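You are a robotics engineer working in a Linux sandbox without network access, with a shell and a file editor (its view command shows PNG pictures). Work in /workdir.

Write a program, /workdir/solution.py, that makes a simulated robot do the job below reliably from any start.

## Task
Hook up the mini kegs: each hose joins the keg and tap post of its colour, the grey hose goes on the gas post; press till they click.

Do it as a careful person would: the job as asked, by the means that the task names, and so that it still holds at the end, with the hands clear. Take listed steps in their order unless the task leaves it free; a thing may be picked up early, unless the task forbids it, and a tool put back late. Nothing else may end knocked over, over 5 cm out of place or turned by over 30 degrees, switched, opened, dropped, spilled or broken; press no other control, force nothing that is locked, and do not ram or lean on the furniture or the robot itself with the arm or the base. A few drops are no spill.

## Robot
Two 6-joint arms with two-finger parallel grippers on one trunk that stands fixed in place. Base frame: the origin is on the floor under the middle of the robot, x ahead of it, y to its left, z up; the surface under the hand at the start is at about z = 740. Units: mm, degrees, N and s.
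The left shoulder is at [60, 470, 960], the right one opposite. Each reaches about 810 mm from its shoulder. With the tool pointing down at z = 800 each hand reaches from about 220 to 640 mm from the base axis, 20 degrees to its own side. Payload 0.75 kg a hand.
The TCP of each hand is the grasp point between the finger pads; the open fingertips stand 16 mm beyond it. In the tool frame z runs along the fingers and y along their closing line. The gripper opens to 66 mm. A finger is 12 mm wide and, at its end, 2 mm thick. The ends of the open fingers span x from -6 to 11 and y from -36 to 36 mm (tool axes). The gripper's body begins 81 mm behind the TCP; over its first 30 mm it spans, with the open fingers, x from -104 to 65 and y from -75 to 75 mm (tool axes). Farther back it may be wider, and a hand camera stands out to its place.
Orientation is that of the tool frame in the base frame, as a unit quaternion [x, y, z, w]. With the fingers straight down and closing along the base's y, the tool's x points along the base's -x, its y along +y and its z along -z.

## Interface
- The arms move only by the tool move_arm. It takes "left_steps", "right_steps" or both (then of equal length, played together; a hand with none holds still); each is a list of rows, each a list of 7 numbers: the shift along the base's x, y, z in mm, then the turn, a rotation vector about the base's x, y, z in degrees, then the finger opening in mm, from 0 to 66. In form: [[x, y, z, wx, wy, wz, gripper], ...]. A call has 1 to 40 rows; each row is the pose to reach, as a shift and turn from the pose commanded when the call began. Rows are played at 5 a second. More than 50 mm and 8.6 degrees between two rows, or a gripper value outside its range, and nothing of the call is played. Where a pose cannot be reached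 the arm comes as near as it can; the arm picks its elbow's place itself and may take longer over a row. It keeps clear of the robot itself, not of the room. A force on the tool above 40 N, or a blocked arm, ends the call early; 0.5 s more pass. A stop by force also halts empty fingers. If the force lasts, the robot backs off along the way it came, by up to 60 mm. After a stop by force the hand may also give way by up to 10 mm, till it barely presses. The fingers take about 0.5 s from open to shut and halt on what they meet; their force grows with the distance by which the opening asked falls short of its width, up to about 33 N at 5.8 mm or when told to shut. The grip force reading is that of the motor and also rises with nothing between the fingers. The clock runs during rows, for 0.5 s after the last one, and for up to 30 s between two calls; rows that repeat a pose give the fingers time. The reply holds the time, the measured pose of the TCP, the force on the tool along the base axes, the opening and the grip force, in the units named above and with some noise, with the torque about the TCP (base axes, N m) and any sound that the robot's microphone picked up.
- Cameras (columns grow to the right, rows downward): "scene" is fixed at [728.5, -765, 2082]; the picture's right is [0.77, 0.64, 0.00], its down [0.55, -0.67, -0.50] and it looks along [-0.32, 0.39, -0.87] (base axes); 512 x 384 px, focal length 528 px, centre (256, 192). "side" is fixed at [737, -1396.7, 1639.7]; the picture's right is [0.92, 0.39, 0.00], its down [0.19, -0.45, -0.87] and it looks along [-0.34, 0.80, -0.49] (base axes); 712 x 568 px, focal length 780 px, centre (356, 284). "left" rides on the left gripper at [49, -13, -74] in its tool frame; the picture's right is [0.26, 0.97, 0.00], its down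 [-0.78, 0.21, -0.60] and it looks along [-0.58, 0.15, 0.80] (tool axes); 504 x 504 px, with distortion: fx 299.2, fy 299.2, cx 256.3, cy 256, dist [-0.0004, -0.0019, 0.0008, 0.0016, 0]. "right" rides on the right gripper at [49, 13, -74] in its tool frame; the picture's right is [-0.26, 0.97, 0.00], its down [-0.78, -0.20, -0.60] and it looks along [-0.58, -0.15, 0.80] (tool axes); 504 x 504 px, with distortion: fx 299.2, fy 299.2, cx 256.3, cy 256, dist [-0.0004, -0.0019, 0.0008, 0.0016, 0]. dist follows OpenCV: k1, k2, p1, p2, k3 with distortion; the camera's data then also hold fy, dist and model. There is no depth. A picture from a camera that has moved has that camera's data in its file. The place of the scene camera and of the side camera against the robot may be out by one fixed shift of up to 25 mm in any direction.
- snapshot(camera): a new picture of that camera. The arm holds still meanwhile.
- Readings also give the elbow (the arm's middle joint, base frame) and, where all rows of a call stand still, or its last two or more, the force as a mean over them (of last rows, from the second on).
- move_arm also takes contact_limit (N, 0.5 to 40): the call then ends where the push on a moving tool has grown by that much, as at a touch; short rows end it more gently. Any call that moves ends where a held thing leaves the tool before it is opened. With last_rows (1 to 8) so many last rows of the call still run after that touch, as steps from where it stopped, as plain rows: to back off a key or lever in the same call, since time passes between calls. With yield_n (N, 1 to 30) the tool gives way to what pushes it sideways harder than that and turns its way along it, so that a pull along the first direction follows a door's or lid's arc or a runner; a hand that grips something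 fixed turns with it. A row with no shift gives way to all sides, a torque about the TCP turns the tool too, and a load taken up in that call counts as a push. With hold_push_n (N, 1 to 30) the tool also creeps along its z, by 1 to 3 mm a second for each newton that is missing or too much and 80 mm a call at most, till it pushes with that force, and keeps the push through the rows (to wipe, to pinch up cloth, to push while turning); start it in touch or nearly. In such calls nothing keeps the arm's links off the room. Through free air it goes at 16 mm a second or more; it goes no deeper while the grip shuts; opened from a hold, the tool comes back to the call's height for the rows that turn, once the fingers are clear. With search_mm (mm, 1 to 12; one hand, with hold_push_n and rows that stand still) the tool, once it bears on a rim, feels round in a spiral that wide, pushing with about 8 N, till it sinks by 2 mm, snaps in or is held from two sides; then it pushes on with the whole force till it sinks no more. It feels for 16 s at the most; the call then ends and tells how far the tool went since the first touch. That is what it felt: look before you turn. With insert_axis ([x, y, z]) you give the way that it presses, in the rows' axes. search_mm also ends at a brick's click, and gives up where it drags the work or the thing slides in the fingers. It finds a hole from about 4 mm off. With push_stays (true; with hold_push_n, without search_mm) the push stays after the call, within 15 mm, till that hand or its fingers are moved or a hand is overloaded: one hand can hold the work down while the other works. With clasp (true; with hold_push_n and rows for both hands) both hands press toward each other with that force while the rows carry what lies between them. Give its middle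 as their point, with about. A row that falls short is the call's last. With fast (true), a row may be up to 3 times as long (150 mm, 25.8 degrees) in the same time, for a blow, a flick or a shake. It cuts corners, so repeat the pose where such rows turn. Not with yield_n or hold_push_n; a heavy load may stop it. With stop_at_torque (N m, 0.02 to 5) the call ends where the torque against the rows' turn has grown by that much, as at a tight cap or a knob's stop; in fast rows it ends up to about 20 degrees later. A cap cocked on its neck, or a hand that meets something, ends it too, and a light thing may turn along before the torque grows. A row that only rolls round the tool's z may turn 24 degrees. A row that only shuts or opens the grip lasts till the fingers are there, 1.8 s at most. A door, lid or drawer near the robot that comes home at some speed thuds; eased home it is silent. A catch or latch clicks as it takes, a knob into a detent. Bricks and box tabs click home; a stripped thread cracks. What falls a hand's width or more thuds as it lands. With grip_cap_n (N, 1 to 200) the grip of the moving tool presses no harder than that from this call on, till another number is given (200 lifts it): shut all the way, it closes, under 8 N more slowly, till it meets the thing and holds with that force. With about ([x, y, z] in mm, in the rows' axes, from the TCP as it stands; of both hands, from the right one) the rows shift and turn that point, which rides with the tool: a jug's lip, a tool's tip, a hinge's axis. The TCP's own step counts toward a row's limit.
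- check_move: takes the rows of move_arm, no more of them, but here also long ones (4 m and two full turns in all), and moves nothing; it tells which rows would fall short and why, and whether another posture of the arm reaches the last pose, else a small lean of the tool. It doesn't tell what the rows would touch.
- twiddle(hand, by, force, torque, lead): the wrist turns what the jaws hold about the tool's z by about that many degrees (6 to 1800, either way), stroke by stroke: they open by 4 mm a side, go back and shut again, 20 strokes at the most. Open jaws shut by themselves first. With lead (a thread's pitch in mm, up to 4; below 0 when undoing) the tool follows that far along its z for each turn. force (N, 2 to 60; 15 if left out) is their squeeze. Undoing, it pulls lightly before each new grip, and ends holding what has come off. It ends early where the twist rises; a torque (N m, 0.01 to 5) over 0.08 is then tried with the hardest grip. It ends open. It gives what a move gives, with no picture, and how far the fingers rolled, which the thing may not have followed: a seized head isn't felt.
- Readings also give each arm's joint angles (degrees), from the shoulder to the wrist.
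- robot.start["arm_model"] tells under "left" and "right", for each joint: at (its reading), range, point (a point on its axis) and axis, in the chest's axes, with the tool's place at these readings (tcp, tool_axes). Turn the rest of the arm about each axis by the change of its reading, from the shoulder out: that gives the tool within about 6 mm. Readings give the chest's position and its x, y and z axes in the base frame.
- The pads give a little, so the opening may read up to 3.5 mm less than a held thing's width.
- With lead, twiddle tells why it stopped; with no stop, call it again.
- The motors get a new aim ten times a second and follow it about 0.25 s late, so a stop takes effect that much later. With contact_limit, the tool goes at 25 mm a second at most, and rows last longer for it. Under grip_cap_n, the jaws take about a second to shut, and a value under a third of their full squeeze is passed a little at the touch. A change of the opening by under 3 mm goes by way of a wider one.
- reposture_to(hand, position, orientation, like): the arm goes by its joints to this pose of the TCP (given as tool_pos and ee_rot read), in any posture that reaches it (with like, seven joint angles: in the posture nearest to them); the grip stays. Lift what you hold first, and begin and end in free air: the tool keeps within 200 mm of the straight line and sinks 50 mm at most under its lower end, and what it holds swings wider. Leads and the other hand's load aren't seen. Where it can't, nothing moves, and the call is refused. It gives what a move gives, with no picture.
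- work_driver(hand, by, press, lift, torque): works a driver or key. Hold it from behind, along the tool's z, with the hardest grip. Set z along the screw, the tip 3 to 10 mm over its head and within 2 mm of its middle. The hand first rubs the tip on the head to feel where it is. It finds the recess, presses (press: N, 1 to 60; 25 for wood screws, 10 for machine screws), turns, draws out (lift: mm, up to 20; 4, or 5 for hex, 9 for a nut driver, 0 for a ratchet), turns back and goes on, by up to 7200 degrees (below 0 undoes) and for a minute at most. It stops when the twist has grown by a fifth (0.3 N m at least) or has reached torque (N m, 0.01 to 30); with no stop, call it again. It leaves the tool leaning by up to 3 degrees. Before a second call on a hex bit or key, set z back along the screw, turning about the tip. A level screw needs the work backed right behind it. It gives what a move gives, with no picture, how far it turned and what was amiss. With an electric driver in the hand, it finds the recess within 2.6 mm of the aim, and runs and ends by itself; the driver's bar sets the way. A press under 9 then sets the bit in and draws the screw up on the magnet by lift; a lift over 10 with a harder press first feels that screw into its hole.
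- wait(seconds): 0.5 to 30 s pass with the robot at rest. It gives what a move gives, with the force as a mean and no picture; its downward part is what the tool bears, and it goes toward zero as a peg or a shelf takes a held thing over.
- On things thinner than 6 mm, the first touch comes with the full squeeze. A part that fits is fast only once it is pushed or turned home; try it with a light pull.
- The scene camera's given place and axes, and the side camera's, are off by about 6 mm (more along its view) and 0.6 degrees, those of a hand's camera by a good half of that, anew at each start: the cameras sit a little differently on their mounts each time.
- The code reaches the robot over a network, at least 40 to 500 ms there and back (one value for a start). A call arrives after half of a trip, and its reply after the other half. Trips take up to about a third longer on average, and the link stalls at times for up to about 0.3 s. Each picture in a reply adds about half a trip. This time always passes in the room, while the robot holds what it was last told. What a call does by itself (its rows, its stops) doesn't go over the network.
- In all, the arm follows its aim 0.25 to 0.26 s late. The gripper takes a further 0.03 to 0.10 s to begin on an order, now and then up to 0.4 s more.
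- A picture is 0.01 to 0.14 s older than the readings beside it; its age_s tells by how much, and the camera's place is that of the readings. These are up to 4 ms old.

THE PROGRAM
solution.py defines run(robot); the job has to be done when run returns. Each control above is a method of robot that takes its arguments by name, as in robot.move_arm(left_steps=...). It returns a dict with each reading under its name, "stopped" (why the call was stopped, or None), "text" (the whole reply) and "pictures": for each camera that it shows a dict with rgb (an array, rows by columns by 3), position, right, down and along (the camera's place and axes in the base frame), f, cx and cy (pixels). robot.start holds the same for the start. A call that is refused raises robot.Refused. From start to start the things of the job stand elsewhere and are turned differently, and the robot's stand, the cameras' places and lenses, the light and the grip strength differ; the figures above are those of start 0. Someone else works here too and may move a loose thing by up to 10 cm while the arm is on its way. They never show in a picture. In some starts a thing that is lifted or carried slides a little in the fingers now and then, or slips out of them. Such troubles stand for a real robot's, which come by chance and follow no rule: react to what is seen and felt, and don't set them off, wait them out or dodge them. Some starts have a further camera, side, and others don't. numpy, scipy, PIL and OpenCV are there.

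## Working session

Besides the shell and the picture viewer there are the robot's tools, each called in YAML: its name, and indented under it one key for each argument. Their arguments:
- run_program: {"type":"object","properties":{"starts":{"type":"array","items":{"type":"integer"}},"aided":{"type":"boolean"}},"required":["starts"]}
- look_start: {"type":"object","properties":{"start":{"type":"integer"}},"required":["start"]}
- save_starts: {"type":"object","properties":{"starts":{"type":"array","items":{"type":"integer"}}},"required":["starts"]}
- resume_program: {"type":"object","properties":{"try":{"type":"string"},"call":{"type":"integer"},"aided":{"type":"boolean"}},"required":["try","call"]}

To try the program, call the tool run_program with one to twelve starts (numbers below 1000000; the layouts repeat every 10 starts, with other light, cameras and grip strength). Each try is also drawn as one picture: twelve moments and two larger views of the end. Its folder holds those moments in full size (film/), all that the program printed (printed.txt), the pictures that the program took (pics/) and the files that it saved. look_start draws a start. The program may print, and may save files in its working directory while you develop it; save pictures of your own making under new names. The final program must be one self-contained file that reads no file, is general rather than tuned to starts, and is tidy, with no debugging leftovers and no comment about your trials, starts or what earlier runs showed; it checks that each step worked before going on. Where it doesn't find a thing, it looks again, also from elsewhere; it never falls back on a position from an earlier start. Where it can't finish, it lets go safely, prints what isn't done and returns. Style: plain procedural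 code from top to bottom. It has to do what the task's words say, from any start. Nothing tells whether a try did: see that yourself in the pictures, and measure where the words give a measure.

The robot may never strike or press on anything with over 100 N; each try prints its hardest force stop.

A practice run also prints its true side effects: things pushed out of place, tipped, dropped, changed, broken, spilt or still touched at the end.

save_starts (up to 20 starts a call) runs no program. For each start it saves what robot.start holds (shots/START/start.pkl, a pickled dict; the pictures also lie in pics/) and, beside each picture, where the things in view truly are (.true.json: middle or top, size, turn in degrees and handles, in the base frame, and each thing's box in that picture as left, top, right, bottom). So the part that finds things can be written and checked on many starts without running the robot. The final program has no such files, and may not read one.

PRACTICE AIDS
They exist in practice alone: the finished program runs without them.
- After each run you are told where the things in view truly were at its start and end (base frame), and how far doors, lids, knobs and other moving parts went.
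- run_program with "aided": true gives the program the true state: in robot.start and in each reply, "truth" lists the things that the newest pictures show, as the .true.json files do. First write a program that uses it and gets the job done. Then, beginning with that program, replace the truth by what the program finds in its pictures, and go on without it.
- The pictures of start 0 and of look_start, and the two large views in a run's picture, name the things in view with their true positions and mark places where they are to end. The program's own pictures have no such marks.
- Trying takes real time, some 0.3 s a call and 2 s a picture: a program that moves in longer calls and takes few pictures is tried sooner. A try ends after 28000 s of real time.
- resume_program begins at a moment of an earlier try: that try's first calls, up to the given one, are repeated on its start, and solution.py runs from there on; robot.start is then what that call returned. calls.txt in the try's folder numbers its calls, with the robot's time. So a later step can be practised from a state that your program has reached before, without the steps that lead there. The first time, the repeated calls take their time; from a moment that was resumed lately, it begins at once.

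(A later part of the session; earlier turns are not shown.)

View /workdir/v/a.png

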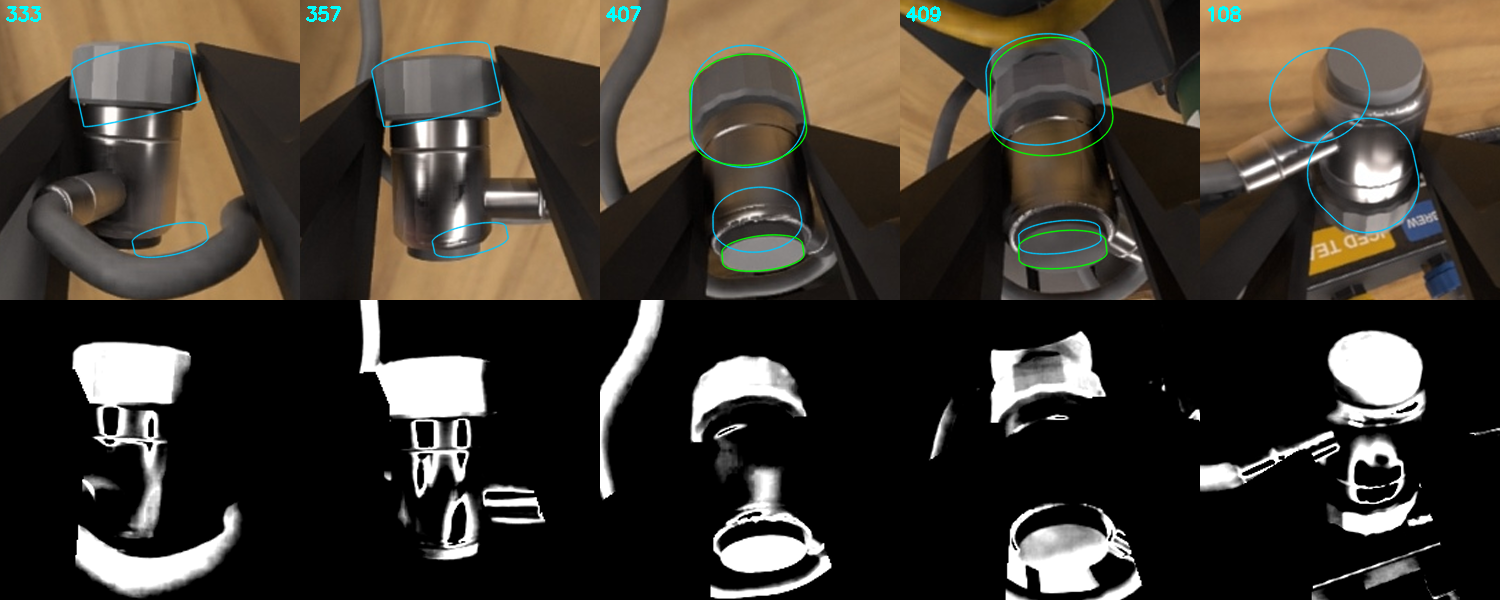

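```bash
cd /workdir && wc -l src/*.py && cat src/p0_head.py src/p1_arm.py
```

```text
   62 src/p0_head.py
  164 src/p1_arm.py
  202 src/p2_calib.py
  171 src/p3_find.py
  253 src/p4_plugs.py
  436 src/p5_plan.py
  569 src/p6_act.py
 1857 total
"""Hook up the mini kegs: press each hose's plugs onto the posts of its colour.

Units are mm, degrees and N. A pose is a pair (position, rotation matrix) in the base frame.
"Read" poses are what the motors report; "true" poses are corrected by the calibration.
"""
import cv2
import numpy as np
from scipy.spatial.transform import Rotation

HANDS = ('left', 'right')
UP = np.array([0.0, 0.0, 1.0])
TABLE = 740.0


# ---------------------------------------------------------------- geometry

def unit(v):
    return v / np.linalg.norm(v, axis=-1, keepdims=True)


def wrap(angle):
    return (angle + 180.0) % 360.0 - 180.0


def ramp(value, low, high):
    return np.clip((value - low) / (high - low), 0, 1)


def heading(v):
    return np.degrees(np.arctan2(v[1], v[0]))


def towards(angle):
    return np.array([np.cos(np.radians(angle)), np.sin(np.radians(angle)), 0.0])


def angle_between(a, b):
    return np.degrees(np.arccos(np.clip(unit(a) @ unit(b), -1, 1)))


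def rot_z(angle):
    c, s = np.cos(np.radians(angle)), np.sin(np.radians(angle))
    return np.array([[c, -s, 0], [s, c, 0], [0, 0, 1]])


def rot_y(angle):
    c, s = np.cos(np.radians(angle)), np.sin(np.radians(angle))
    return np.array([[c, 0, s], [0, 1, 0], [-s, 0, c]])


def turn(vector):
    return cv2.Rodrigues(np.radians(np.asarray(vector, float)))[0]


def turn_vector(matrix):
    return Rotation.from_matrix(matrix).as_rotvec(degrees=True)


def leaning(azimuth, lean):
    """Tool axes with the fingers pointing down and, by `lean`, towards `azimuth`."""
    return rot_z(azimuth) @ rot_y(180.0 - lean)


# ---------------------------------------------------------------- the arms

JOINTS = [0, 1, 3, 4, 5, 6]
# How far each joint's command runs ahead before friction lets the joint follow.
SLACK = np.array([0.12, 0.7, 0.22, 0.2, 0.15, 0.1])
STIFFNESS = np.array([5.0, 5.0, 5.5, 1.5, 1.5, 1.5])  # N m per degree


def make_arm(start, hand):
    """Link lengths, camera mount and running state of one arm."""
    model = start['arm_model'][hand]
    points, joints = np.array(model['point']), np.array(model['at'])[JOINTS]
    sign = np.sign(model['axis'][0][2])
    upper = points[3] - points[1]
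    arm = dict(hand=hand, sign=sign, shoulder=points[1] + start['chest position'],
               upper=np.linalg.norm(upper), fore=np.linalg.norm(points[5] - points[3]),
               tool=np.linalg.norm(model['tcp'] - points[5]),
               crank=np.degrees(np.arctan2(upper @ towards(sign * joints[0]), upper[2])) - joints[1],
               limits=np.array(model['range'])[JOINTS], error=np.zeros(12), slack=np.zeros(6), gain=np.ones(3),
               grip=66.0, clicked=False)
    take_readings(arm, start)
    arm['command'] = arm['read']
    picture, axes = start['pictures'][hand], np.array(model['tool_axes']).T
    arm['mount'] = (axes.T @ (picture['position'] - arm['read'][0]), square(axes.T @ picture_axes(picture)))
    return arm


def square(matrix):
    u, _, v = np.linalg.svd(matrix)
    return u @ v


def picture_axes(picture):
    return square(np.array([picture['right'], picture['down'], picture['along']]).T)


def take_readings(arm, reply):
    hand = arm['hand']
    arm['read'] = (np.array(reply[hand + '_tool_pos'], float), Rotation.from_quat(reply[hand + '_ee_rot']).as_matrix())
    arm['joints'] = np.array(reply[hand + '_joint angles'])[JOINTS]
    arm['force'] = np.array(reply[hand + '_contact_force'], float)
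    arm['opening'] = reply[hand + '_opening']


def forward(arm, q):
    """Tool pose at the joint angles q."""
    sign = arm['sign']
    base = rot_z(sign * q[0])
    fore = base @ rot_y(q[1] + q[2])
    axes = fore @ rot_z(sign * q[3]) @ rot_y(q[4]) @ rot_z(sign * q[5])
    elbow = arm['shoulder'] + arm['upper'] * (base @ rot_y(q[1] + arm['crank']))[:, 2]
    return elbow + arm['fore'] * fore[:, 2] + arm['tool'] * axes[:, 2], axes


def inverse(arm, pose):
    """Joint angles for a tool pose, with the elbow up and the wrist bent down; None where the arm is too short."""
    sign, upper, fore = arm['sign'], arm['upper'], arm['fore']
    wrist = pose[0] - arm['tool'] * pose[1][:, 2] - arm['shoulder']
    span = np.linalg.norm(wrist)
    if not 100 < span < upper + fore - 1:
        return None
    elbow = np.degrees(np.arccos((span ** 2 - upper ** 2 - fore ** 2) / (2 * upper * fore)))
    rise = np.degrees(np.arctan2(np.hypot(*wrist[:2]), wrist[2])
                      - np.arccos((span ** 2 + upper ** 2 - fore ** 2) / (2 * span * upper)))
    rest = (rot_z(heading(wrist)) @ rot_y(rise + elbow)).T @ pose[1]
    roll, pitch = heading(rest[:, 2]), np.degrees(np.arccos(np.clip(rest[2, 2], -1, 1)))
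    spin = heading([-rest[2, 0], rest[2, 1]])
    return np.array([sign * heading(wrist), rise - arm['crank'], elbow + arm['crank'], sign * roll, pitch, sign * spin])


def corrected(arm, pose, q, error=None):
    """The true tool pose that belongs to a read pose taken at about the joint angles q."""
    error = arm['error'] if error is None else error
    (p0, r0), (p1, r1) = forward(arm, q), forward(arm, q + error[:6])
    change = r1 @ r0.T
    return p1 + change @ (pose[0] - p0), change @ pose[1]


def tool_pose(arm):
    return corrected(arm, arm['read'], arm['joints'])


def joints_for(arm, pose):
    """Joint readings that bring the tool truly to a pose, or None if it is not well within reach."""
    q = inverse(arm, pose)
    if q is None:
        return None
    q = q - arm['error'][:6]
    inside = np.all(q > arm['limits'][:, 0] + 4) and np.all(q < arm['limits'][:, 1] - 4)
    return q if inside and q[2] > arm['crank'] + 16 and q[4] > 14 else None


def rows_through(arm, poses, grip):
    here = arm['command']
    return [[*map(float, p - here[0]), *map(float, turn_vector(r @ here[1].T)), float(grip)] for p, r in poses]


def play(robot, arms, paths):
    """Send the hands named in `paths` through their read poses, one row each; returns the last reply."""
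    count = max(len(path) for path in paths.values())
    paths = {hand: path + path[-1:] * (count - len(path)) for hand, path in paths.items()}
    for first in range(0, count, 40):
        parts = {hand: path[first:first + 40] for hand, path in paths.items()}
        steps = {hand + '_steps': rows_through(arms[hand], part, arms[hand]['grip']) for hand, part in parts.items()}
        reply = robot.move_arm(**steps)
        if 'out of reach' in reply['text']:
            reply = dict(reply, stopped='out of reach')
        for arm in arms.values():
            take_readings(arm, reply)
        for hand, part in parts.items():
            arm = arms[hand]
            last = [q for pose in [arm['command'], *part][-5:] if (q := inverse(arm, pose)) is not None]
            for change in np.diff(last, axis=0) if last else ():
                arm['slack'] = np.clip(arm['slack'] + change, -SLACK, SLACK)
            arm['command'] = arm['read'] if reply['stopped'] else part[-1]
            arm['clicked'] |= any(sound in str(reply.get('heard')) for sound in ('snap', 'click'))
        if reply['stopped']:
            break
    return reply


def straight(first, last, step=30.0):
    """Poses along a straight line, without the first."""
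    shift, change = last[0] - first[0], turn_vector(last[1] @ first[1].T)
    count = int(max(1, np.ceil(np.linalg.norm(shift) / step), np.ceil(np.linalg.norm(change) / 8.2)))
    return [(first[0] + shift * k / count, turn(change * k / count) @ first[1]) for k in range(1, count + 1)]


def by_joints(arm, goals, step=35.0):
    """Read poses that take the arm through the joint angles in `goals`, each joint at an even pace."""
    first = inverse(arm, arm['command'])
    first = arm['joints'] if first is None else first
    path = [arm['command']]
    for begin, goal in zip([first, *goals], goals):
        knots = path[-1:] + [forward(arm, q) for q in np.linspace(begin, goal, 61)[1:]]
        cost = np.cumsum([max(np.linalg.norm(b[0] - a[0]) / step, np.linalg.norm(turn_vector(b[1] @ a[1].T)) / 6.5)
                          for a, b in zip(knots, knots[1:])])
        count = int(np.ceil(cost[-1] + 1e-6))
        for k in range(1, count + 1):
            path += straight(path[-1], knots[1 + min(59, np.searchsorted(cost, cost[-1] * k / count))], 45.0)
        path += path[-1:]
    return path[1:]


def steer(robot, arms, arm, goal, step=10.0):
    """One move to a true pose near by, which allows for the arm's sag and for the slack in its joints."""
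    wanted, now, aim = (inverse(arm, pose) for pose in (goal, arm['read'], arm['command']))
    if wanted is None:
        return None
    wanted = wanted - arm['error'][:6]
    now, aim = (arm['joints'] if q is None else q for q in (now, aim))
    change = wanted - now
    take_up = (np.sign(change) * SLACK - arm['slack']) * ramp(np.abs(change), 0.03, 0.15)
    return play(robot, arms, {arm['hand']: straight(arm['command'], forward(arm, aim + change + take_up), step)})


def deflection(arm, point, force):
    """How far beyond their places the joints must be commanded to exert a force at a point of the tool."""
    place, axes = forward(arm, arm['joints'])
    local = axes.T @ (point - tool_pose(arm)[0])
    moved = [forward(arm, arm['joints'] + change) for change in np.eye(6) * np.degrees(1e-4)]
    levers = np.array([p + r @ local - place - axes @ local for p, r in moved]) * 10
    return levers @ force / STIFFNESS
```

```bash
cd /workdir && cat src/p4_plugs.py
```

```text
def part_pattern(part):
    """Where a coloured part of a plug, and the rim around it, show when seen from 0, 10 ... 180 degrees off its axis."""
    u, v = np.meshgrid(*[np.linspace(-1.6, 1.6, 65) * part[2]] * 2, indexing='ij')
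    middle, patterns = (part[0] + part[1]) / 2, []
    for angle in np.radians(np.arange(0, 181, 10)):
        label = np.zeros(u.shape)
        for foot, top, radius in (COLLAR, BODY, CAP)[::1 if angle < np.pi / 2 else -1]:
            bulge = np.sqrt(np.maximum(radius ** 2 - v ** 2, 0)) * abs(np.cos(angle))
            label[(np.abs(v) < radius) & (u > (foot - middle) * np.sin(angle) - bulge)
                  & (u < (top - middle) * np.sin(angle) + bulge)] = radius
        own = (label == part[2]).astype(np.float32)
        rim = cv2.dilate(own, disc(17)) * np.isin(label, (0, BODY[2]))
        patterns.append([cv2.resize(layer, (13, 13), interpolation=cv2.INTER_AREA).ravel() for layer in (own, rim)])
    return np.stack([u[2::5, 2::5].ravel(), v[2::5, 2::5].ravel()], 1).astype(np.float32), np.array(patterns)


PATTERNS = {part: part_pattern(part) for part in (COLLAR, CAP)}


def plug_scores(views, colour, places, axes):
    """How well plugs of a colour at these places and with these axes explain the pictures, up to 1."""
    total, weights = 0.0, 0.0
    for part, (spots, patterns) in PATTERNS.items():
        middles = places + axes * (part[0] + part[1]) / 2
        for view in views:
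            sight = view['camera'][0] - middles
            distance = np.linalg.norm(sight, axis=1, keepdims=True)
            sideways = unit(np.cross(sight, axes) + 1e-6)
            steps = np.stack([np.cross(sideways, sight / distance), sideways], 1)
            centre = project(view, middles)[:, None].astype(np.float32)
            pixels = centre + spots @ (project(view, middles[:, None] + steps).astype(np.float32) - centre)
            maps, clear = colour_maps(view)
            angle = np.degrees(np.arccos(np.clip(np.sum(sight / distance * axes, 1), -1, 1)))
            pattern = patterns[np.rint(angle / 10).astype(int)]
            fit = np.einsum('nkp,np->nk', pattern, sample(maps[COLOURS.index(colour)], pixels))
            seen = np.einsum('nkp,np->nk', pattern, sample(clear, pixels))
            weight = np.sqrt(seen[:, 0]) * part[2] * np.minimum(1.5, 280 / distance[:, 0])
            total = total + weight * (fit[:, 0] / (seen[:, 0] + 0.5) - fit[:, 1] / (seen[:, 1] + 0.5))
            weights = weights + weight
    return total / (weights + 15)


def hunt(score, places, axes, shift, tip):
    """The best of these plug poses, improved by random steps that begin with the size of `shift` and `tip`."""
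    dice = np.random.default_rng(0)
    for size in (1.0, 0.7, 0.45, 0.25):
        best = np.argsort(-score(places, axes))[np.arange(96) % 6]
        steps = dice.normal(size=(2, 96, 3)) * size * (np.arange(96) >= 6)[:, None]
        middles = places[best] + 22 * axes[best] + steps[0] * shift
        axes = unit(axes[best] + steps[1] * np.radians(tip))
        places = middles - 22 * axes
    scores = score(places, axes)
    return places[np.argmax(scores)], axes[np.argmax(scores)], scores.max()


def fit_plug(views, colour, place, axis, spread, reach=3.0, barb=None):
    """Fit a plug by its cap and its collar. From near by, its barb is given, and the cap's mirrored foot is left out."""
    def hiders(view, place, axis, part):
        faces_cap = (view['camera'][0] - place - axis * part[1]) @ axis > 0
        solids = [rims(place, axis, BODY, 0.7)] if faces_cap == (part is COLLAR) else []
        if barb is not None and part is CAP and faces_cap:
            solids.append(rims(place, axis, (BARB_HEIGHT, CAP[0], CAP[2] - 0.2)))
        if barb is not None and part is COLLAR and barb @ (view['camera'][0] - place) > 0:
            solids.append(rims(place + BARB_HEIGHT * axis, barb, (BODY[2], 42, 5.5)))
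        return solids

    return fit_outlines(views, colour, place, axis, [CAP, COLLAR], hiders, spread, reach)


def underside(places, axes):
    """The height of the lowest point of plugs."""
    lean = np.linalg.norm(axes[..., :2], axis=-1)
    return places[..., 2] + np.minimum(-COLLAR[2] * lean, BODY[1] * axes[..., 2] - BODY[2] * lean)


def find_barb(views, colour, place, axis):
    """The direction of a plug's barb, a bright and streaky stem at which the hose begins, and how sure it is."""
    first, second = across(axis)
    angles = np.radians(np.arange(0, 360, 4.0))[:, None]
    ways = np.cos(angles) * first + np.sin(angles) * second
    stems = place + axis * BARB_HEIGHT + ways[:, None] * np.array([17, 21, 25, 29, 32, 38, 40])[:, None]
    offsets = np.array([-7, -3.6, -2.4, -1.2, 0, 1.2, 2.4, 3.6, 7])[:, None]
    total, weights = 0.0, 0.2
    for view in views:
        sight = view['camera'][0] - stems[:, 0]
        pixels = project(view, stems[:, :, None] + unit(np.cross(sight, ways))[:, None, None] * offsets)
        maps, clear = colour_maps(view)
        light = np.log(sample(view['rgb'], pixels[:, :5]) + 10.0)
        white = light.min(3).mean(1)
        cues = [ramp(white[:, 2:7].max(1) - white[:, [0, 8]].max(1), 0, 0.8),
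                ramp(np.abs(np.diff(light.mean((1, 3))[:, 1:8], 2)).mean(1), 0, 0.25),
                sample(maps[COLOURS.index(colour)], pixels[:, 5:, 3:6]).mean((1, 2)),
                sample(maps[:3].max(0), pixels[:, :5, 3:6]).mean((1, 2))]
        weight = sample(clear, pixels[..., 4, :]).min(1) * np.minimum(2, 280 / np.linalg.norm(sight, axis=1)) ** 2
        total, weights = total + weight * np.array(cues), weights + weight
    bright, streaky, hose, coloured = total / weights
    scores = (bright + 0.05) * (streaky + 0.05) * (hose + 0.5) * (1.1 - coloured)
    scores *= ramp(stems[:, 4, 2], TABLE - 6, TABLE) + 1e-3
    best = np.argmax(scores)
    return unit((np.maximum(scores - 0.6 * scores[best], 0) * (ways @ ways[best] > 0.9)) @ ways), scores[best]


def middle(plug):
    return plug['place'] + 22 * plug['axis']


def gap(plug, other):
    return np.linalg.norm(middle(plug) - middle(other))


def plug_near(views, colour, spot, solids):
    """The plug that fits best near a patch of its colour, which may be its cap or its collar."""
    views = [view for view in seeing(views, spot, 480) if clearance(np.linspace(spot, view['camera'][0], 40), solids) > 0]
    views = sorted(views, key=lambda view: np.linalg.norm(view['camera'][0] - spot))[:4]
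    if not views:
        return None
    axes = np.array([rot_z(azimuth) @ rot_y(tilt) @ UP for tilt in (3, 22, 45, 70, 92) for azimuth in range(0, 360, 20)] * 2)
    places = spot - axes * np.repeat([44, 6.5], len(axes) // 2)[:, None]
    places[:, 2] += np.maximum(TABLE - underside(places, axes), 0 if spot[2] > TABLE + 50 else -100)

    def score(places, axes):
        height = underside(places, axes) - TABLE
        return plug_scores(views, colour, places, axes) - 0.1 * ramp(height, 6, 25) - 0.4 * ramp(height, -2, -15)

    place, axis, likeness = hunt(score, places, axes, 4.0, 10.0)
    if likeness < 0.2:
        return None
    place, axis, quality = fit_plug(views, colour, place, axis, (5, 5, 5, 12, 12))
    barb, sure = find_barb(views, colour, place, axis)
    merit = likeness * quality * (0.7 + 0.3 * ramp(sure, 0.03, 0.2)) * ramp(place[0], 200, 240)
    merit *= (0.6 if len(views) < 2 else 1.0) * (1 - 0.3 * ramp(underside(place, axis) - TABLE, 15, 40))
    return dict(colour=colour, place=place, axis=axis, barb=barb, views=views, merit=merit)


def find_plugs(views, wanted, solids, y_range, heights):
    """The loose plugs in some views, at most as many of each colour as `wanted` says."""
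    grids = np.array([level_grid((210, 660), y_range, TABLE + height, 2.5) for height in heights])
    spots = np.array([round_spots(level_colours(views, grid), -5, 9, 2.5) * (1 if height < 50 else 0.7)
                      for grid, height in zip(grids, heights)])
    plugs = []
    for colour, count in wanted.items():
        left, found, tries = spots[..., COLOURS.index(colour)], [], 0
        while left.max() > 0.08 and tries < count + 2 + len(heights) and sum(plug['merit'] > 0.35 for plug in found) < count:
            spot = grids[np.unravel_index(np.argmax(left), left.shape)].astype(float)
            left[np.linalg.norm(grids - spot, axis=-1) < 20] = 0
            if clearance(spot[None], solids) < 4:
                continue
            plug, tries = plug_near(views, colour, spot, solids), tries + 1
            if plug and plug['merit'] > 0.13 and clearance(middle(plug)[None], solids) > 4:
                if all(plug['merit'] > other['merit'] or gap(plug, other) > 30 for other in found):
                    found = [other for other in found if gap(plug, other) > 30] + [plug]
                if plug['merit'] > 0.35:
                    left[np.linalg.norm(grids - middle(plug), axis=-1) < 36] = 0
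        plugs += sorted(found, key=lambda plug: -plug['merit'])[:count]
    return plugs


def plug_on(views, colour, post):
    """The plug that fits best on a post; its merit tells whether there is one."""
    place, axis, likeness = hunt(lambda places, axes: plug_scores(views, colour, places, axes),
                                 np.tile(post + 2 * UP, (6, 1)), np.tile(UP, (6, 1)), 2.0, 2.0)
    place, axis, quality = fit_plug(views, colour, place, axis, (2, 2, 4, 3, 3))
    return dict(colour=colour, place=place, axis=axis, barb=find_barb(views, colour, place, axis)[0], views=views, merit=likeness * quality)


def swung(held, place, axis):
    """A held plug at a new place and with a new axis; its barb turns along."""
    barb = turn(np.degrees(np.cross(held['axis'], axis))) @ held['barb']
    return dict(held, place=place, axis=axis, barb=unit(barb - (barb @ axis) * axis))


def fit_in_hand(view, held):
    """Where a plug that may have slid or swung sits between the fingers, in the tool frame; None if not seen."""
    (place, axes), camera = view['tool'], view['camera']
    maps = np.array([cv2.morphologyEx(layer, cv2.MORPH_OPEN, disc(5)) for layer in colour_maps(view)[0]])
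    views = [dict(view, maps=maps, camera=(axes.T @ (camera[0] - place), axes.T @ camera[1]))]
    swings = [rot_y(angle) for angle in range(-120, 121, 10) for _ in range(9)]
    slides = np.tile(np.arange(-16, 17, 4), len(swings) // 9)
    places = np.array([PAD + swing @ (held['place'] + slide * held['axis'] - PAD) for swing, slide in zip(swings, slides)])

    def score(places, axes):
        slid = np.linalg.norm(places + axes * ((PAD - held['place']) @ held['axis']) - PAD, axis=1)
        return plug_scores(views, held['colour'], places, axes) + 0.1 * ramp(axes @ held['axis'], 0, 1) - 0.02 * slid

    place, axis, _ = hunt(score, places, swings @ held['axis'], np.array([3.5, 0.7, 3.5]), np.array([6, 2, 6]))
    fits = [fit_plug(views, held['colour'], held['place'], held['axis'], (1.5, 1, 1.5, 1.5, 2), 1.5, held['barb']),
            fit_plug(views, held['colour'], place, axis, (5, 2, 5, 5, 8), 3.0, swung(held, place, axis)['barb'])]
    places, axes, qualities = map(np.array, zip(*fits))
    best = np.argmax(qualities + score(places, axes) + [0.2, 0])
    return dict(swung(held, places[best], axes[best]), quality=qualities[best]) if qualities[best] > 0.35 else None


# ---------------------------------------------------------------- finding hoses

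def hose_maps(view, plugs):
    """How well each pixel fits the middle of a hose of each colour, and whether it is clear of fingers and plugs."""
    maps, clear = colour_maps(view)
    maps, clear = cv2.merge(list(maps)), clear.copy()
    for plug in plugs:
        for part in (COLLAR, BODY, CAP) if project(view, plug['place']).min() > -100 else ():
            cv2.fillConvexPoly(clear, cv2.convexHull(project(view, rims(plug['place'], plug['axis'], part, 0.5)).astype(np.int32)), 0)
    wide = cv2.morphologyEx(cv2.morphologyEx(maps, cv2.MORPH_CLOSE, np.ones((3, 3))), cv2.MORPH_OPEN, disc(19))
    thin = cv2.dilate(maps * (1 - cv2.dilate(wide, disc(3))) * clear[..., None], disc(3))
    return np.minimum(1.15 * cv2.GaussianBlur(thin, (0, 0), 1.5), 1) * clear[..., None], clear


def hose_scores(views, maps, points):
    """How well the views agree on a hose of each colour at some points; one view alone counts for less."""
    votes, voters = 0.0, 0.0
    for view, (fit, clear) in zip(views, maps):
        pixels = project(view, points.astype(np.float32), [part.astype(np.float32) for part in view['camera']])
        votes, voters = votes + sample(fit, pixels), voters + sample(clear, pixels)
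    return (votes + 0.25 * np.maximum(2 - voters, 0)[..., None]) / np.maximum(voters, 2)[..., None]


def barb_end(plug):
    return plug['place'] + BARB_HEIGHT * plug['axis'] + 34 * plug['barb'], plug['barb']


def follow_hose(views, maps, colour, start, solids, length):
    """The points, 6 mm apart, along which a hose most likely runs on from a point and a direction, as far as it shows."""
    dice, paths, ways, totals = np.random.default_rng(0), start[0][None, None], start[1][None], np.zeros((1, 1))
    for count in range(int(length / 6)):
        parents, limber = np.arange(1500) % len(paths), 1.0 if count > 5 else 3.0
        tips = paths[parents, -1] + 6 * unit(ways[parents] + limber * dice.normal(size=(1500, 3)) * dice.uniform(0.03, 0.5, (1500, 1)))
        tips[:, 2] = np.maximum(tips[:, 2], TABLE + 3)
        steps = unit(tips - paths[parents, -1])
        gain = hose_scores(views, maps, tips)[:, COLOURS.index(colour)] ** 2 - (clearances(tips, solids) < 0)
        gain -= 0.3 + 0.0006 * (tips[:, 2] - TABLE) + 3 * (1 - np.sum(steps * ways[parents], 1)) / limber ** 2
        gain -= np.any(np.linalg.norm(paths[parents, :-4] - tips[:, None], axis=2) < 8, axis=1)
        order = np.argsort(-totals[parents, -1] - gain)
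        best = order[np.sort(np.unique(np.rint(np.c_[tips / 2.5, steps * 2.5][order]), axis=0, return_index=True)[1])[:300]]
        paths = np.concatenate([paths[parents[best]], tips[best, None]], 1)
        ways, totals = steps[best], np.c_[totals[parents[best]], totals[parents[best], -1] + gain[best]]
        if totals[0, -1] < totals[0].max() - 4:
            break
    return paths[0, :np.argmax(totals[0]) + 1]


def hose_cloud(views, maps, spot, solids):
    """Points on all hoses around a spot."""
    grid = np.array([level_grid((spot[0] - 60, spot[0] + 60), (spot[1] - 60, spot[1] + 60), height, 3.0)
                     for height in np.arange(max(spot[2] - 36, TABLE - 3), spot[2] + 50, 3.0)])
    scores = hose_scores(views, maps, grid)
    points = grid[2:-2][np.minimum(scores[:-4], scores[4:]).max(-1) > 0.72]
    return points[clearances(points, solids) > 4]


def bearings(plug, points):
    """How far a line of points has gone round a plug from its barb, counted on through whole turns."""
    offsets = points - plug['place']
    return np.degrees(np.unwrap(np.arctan2(offsets @ np.cross(plug['axis'], plug['barb']), offsets @ plug['barb'])))
```

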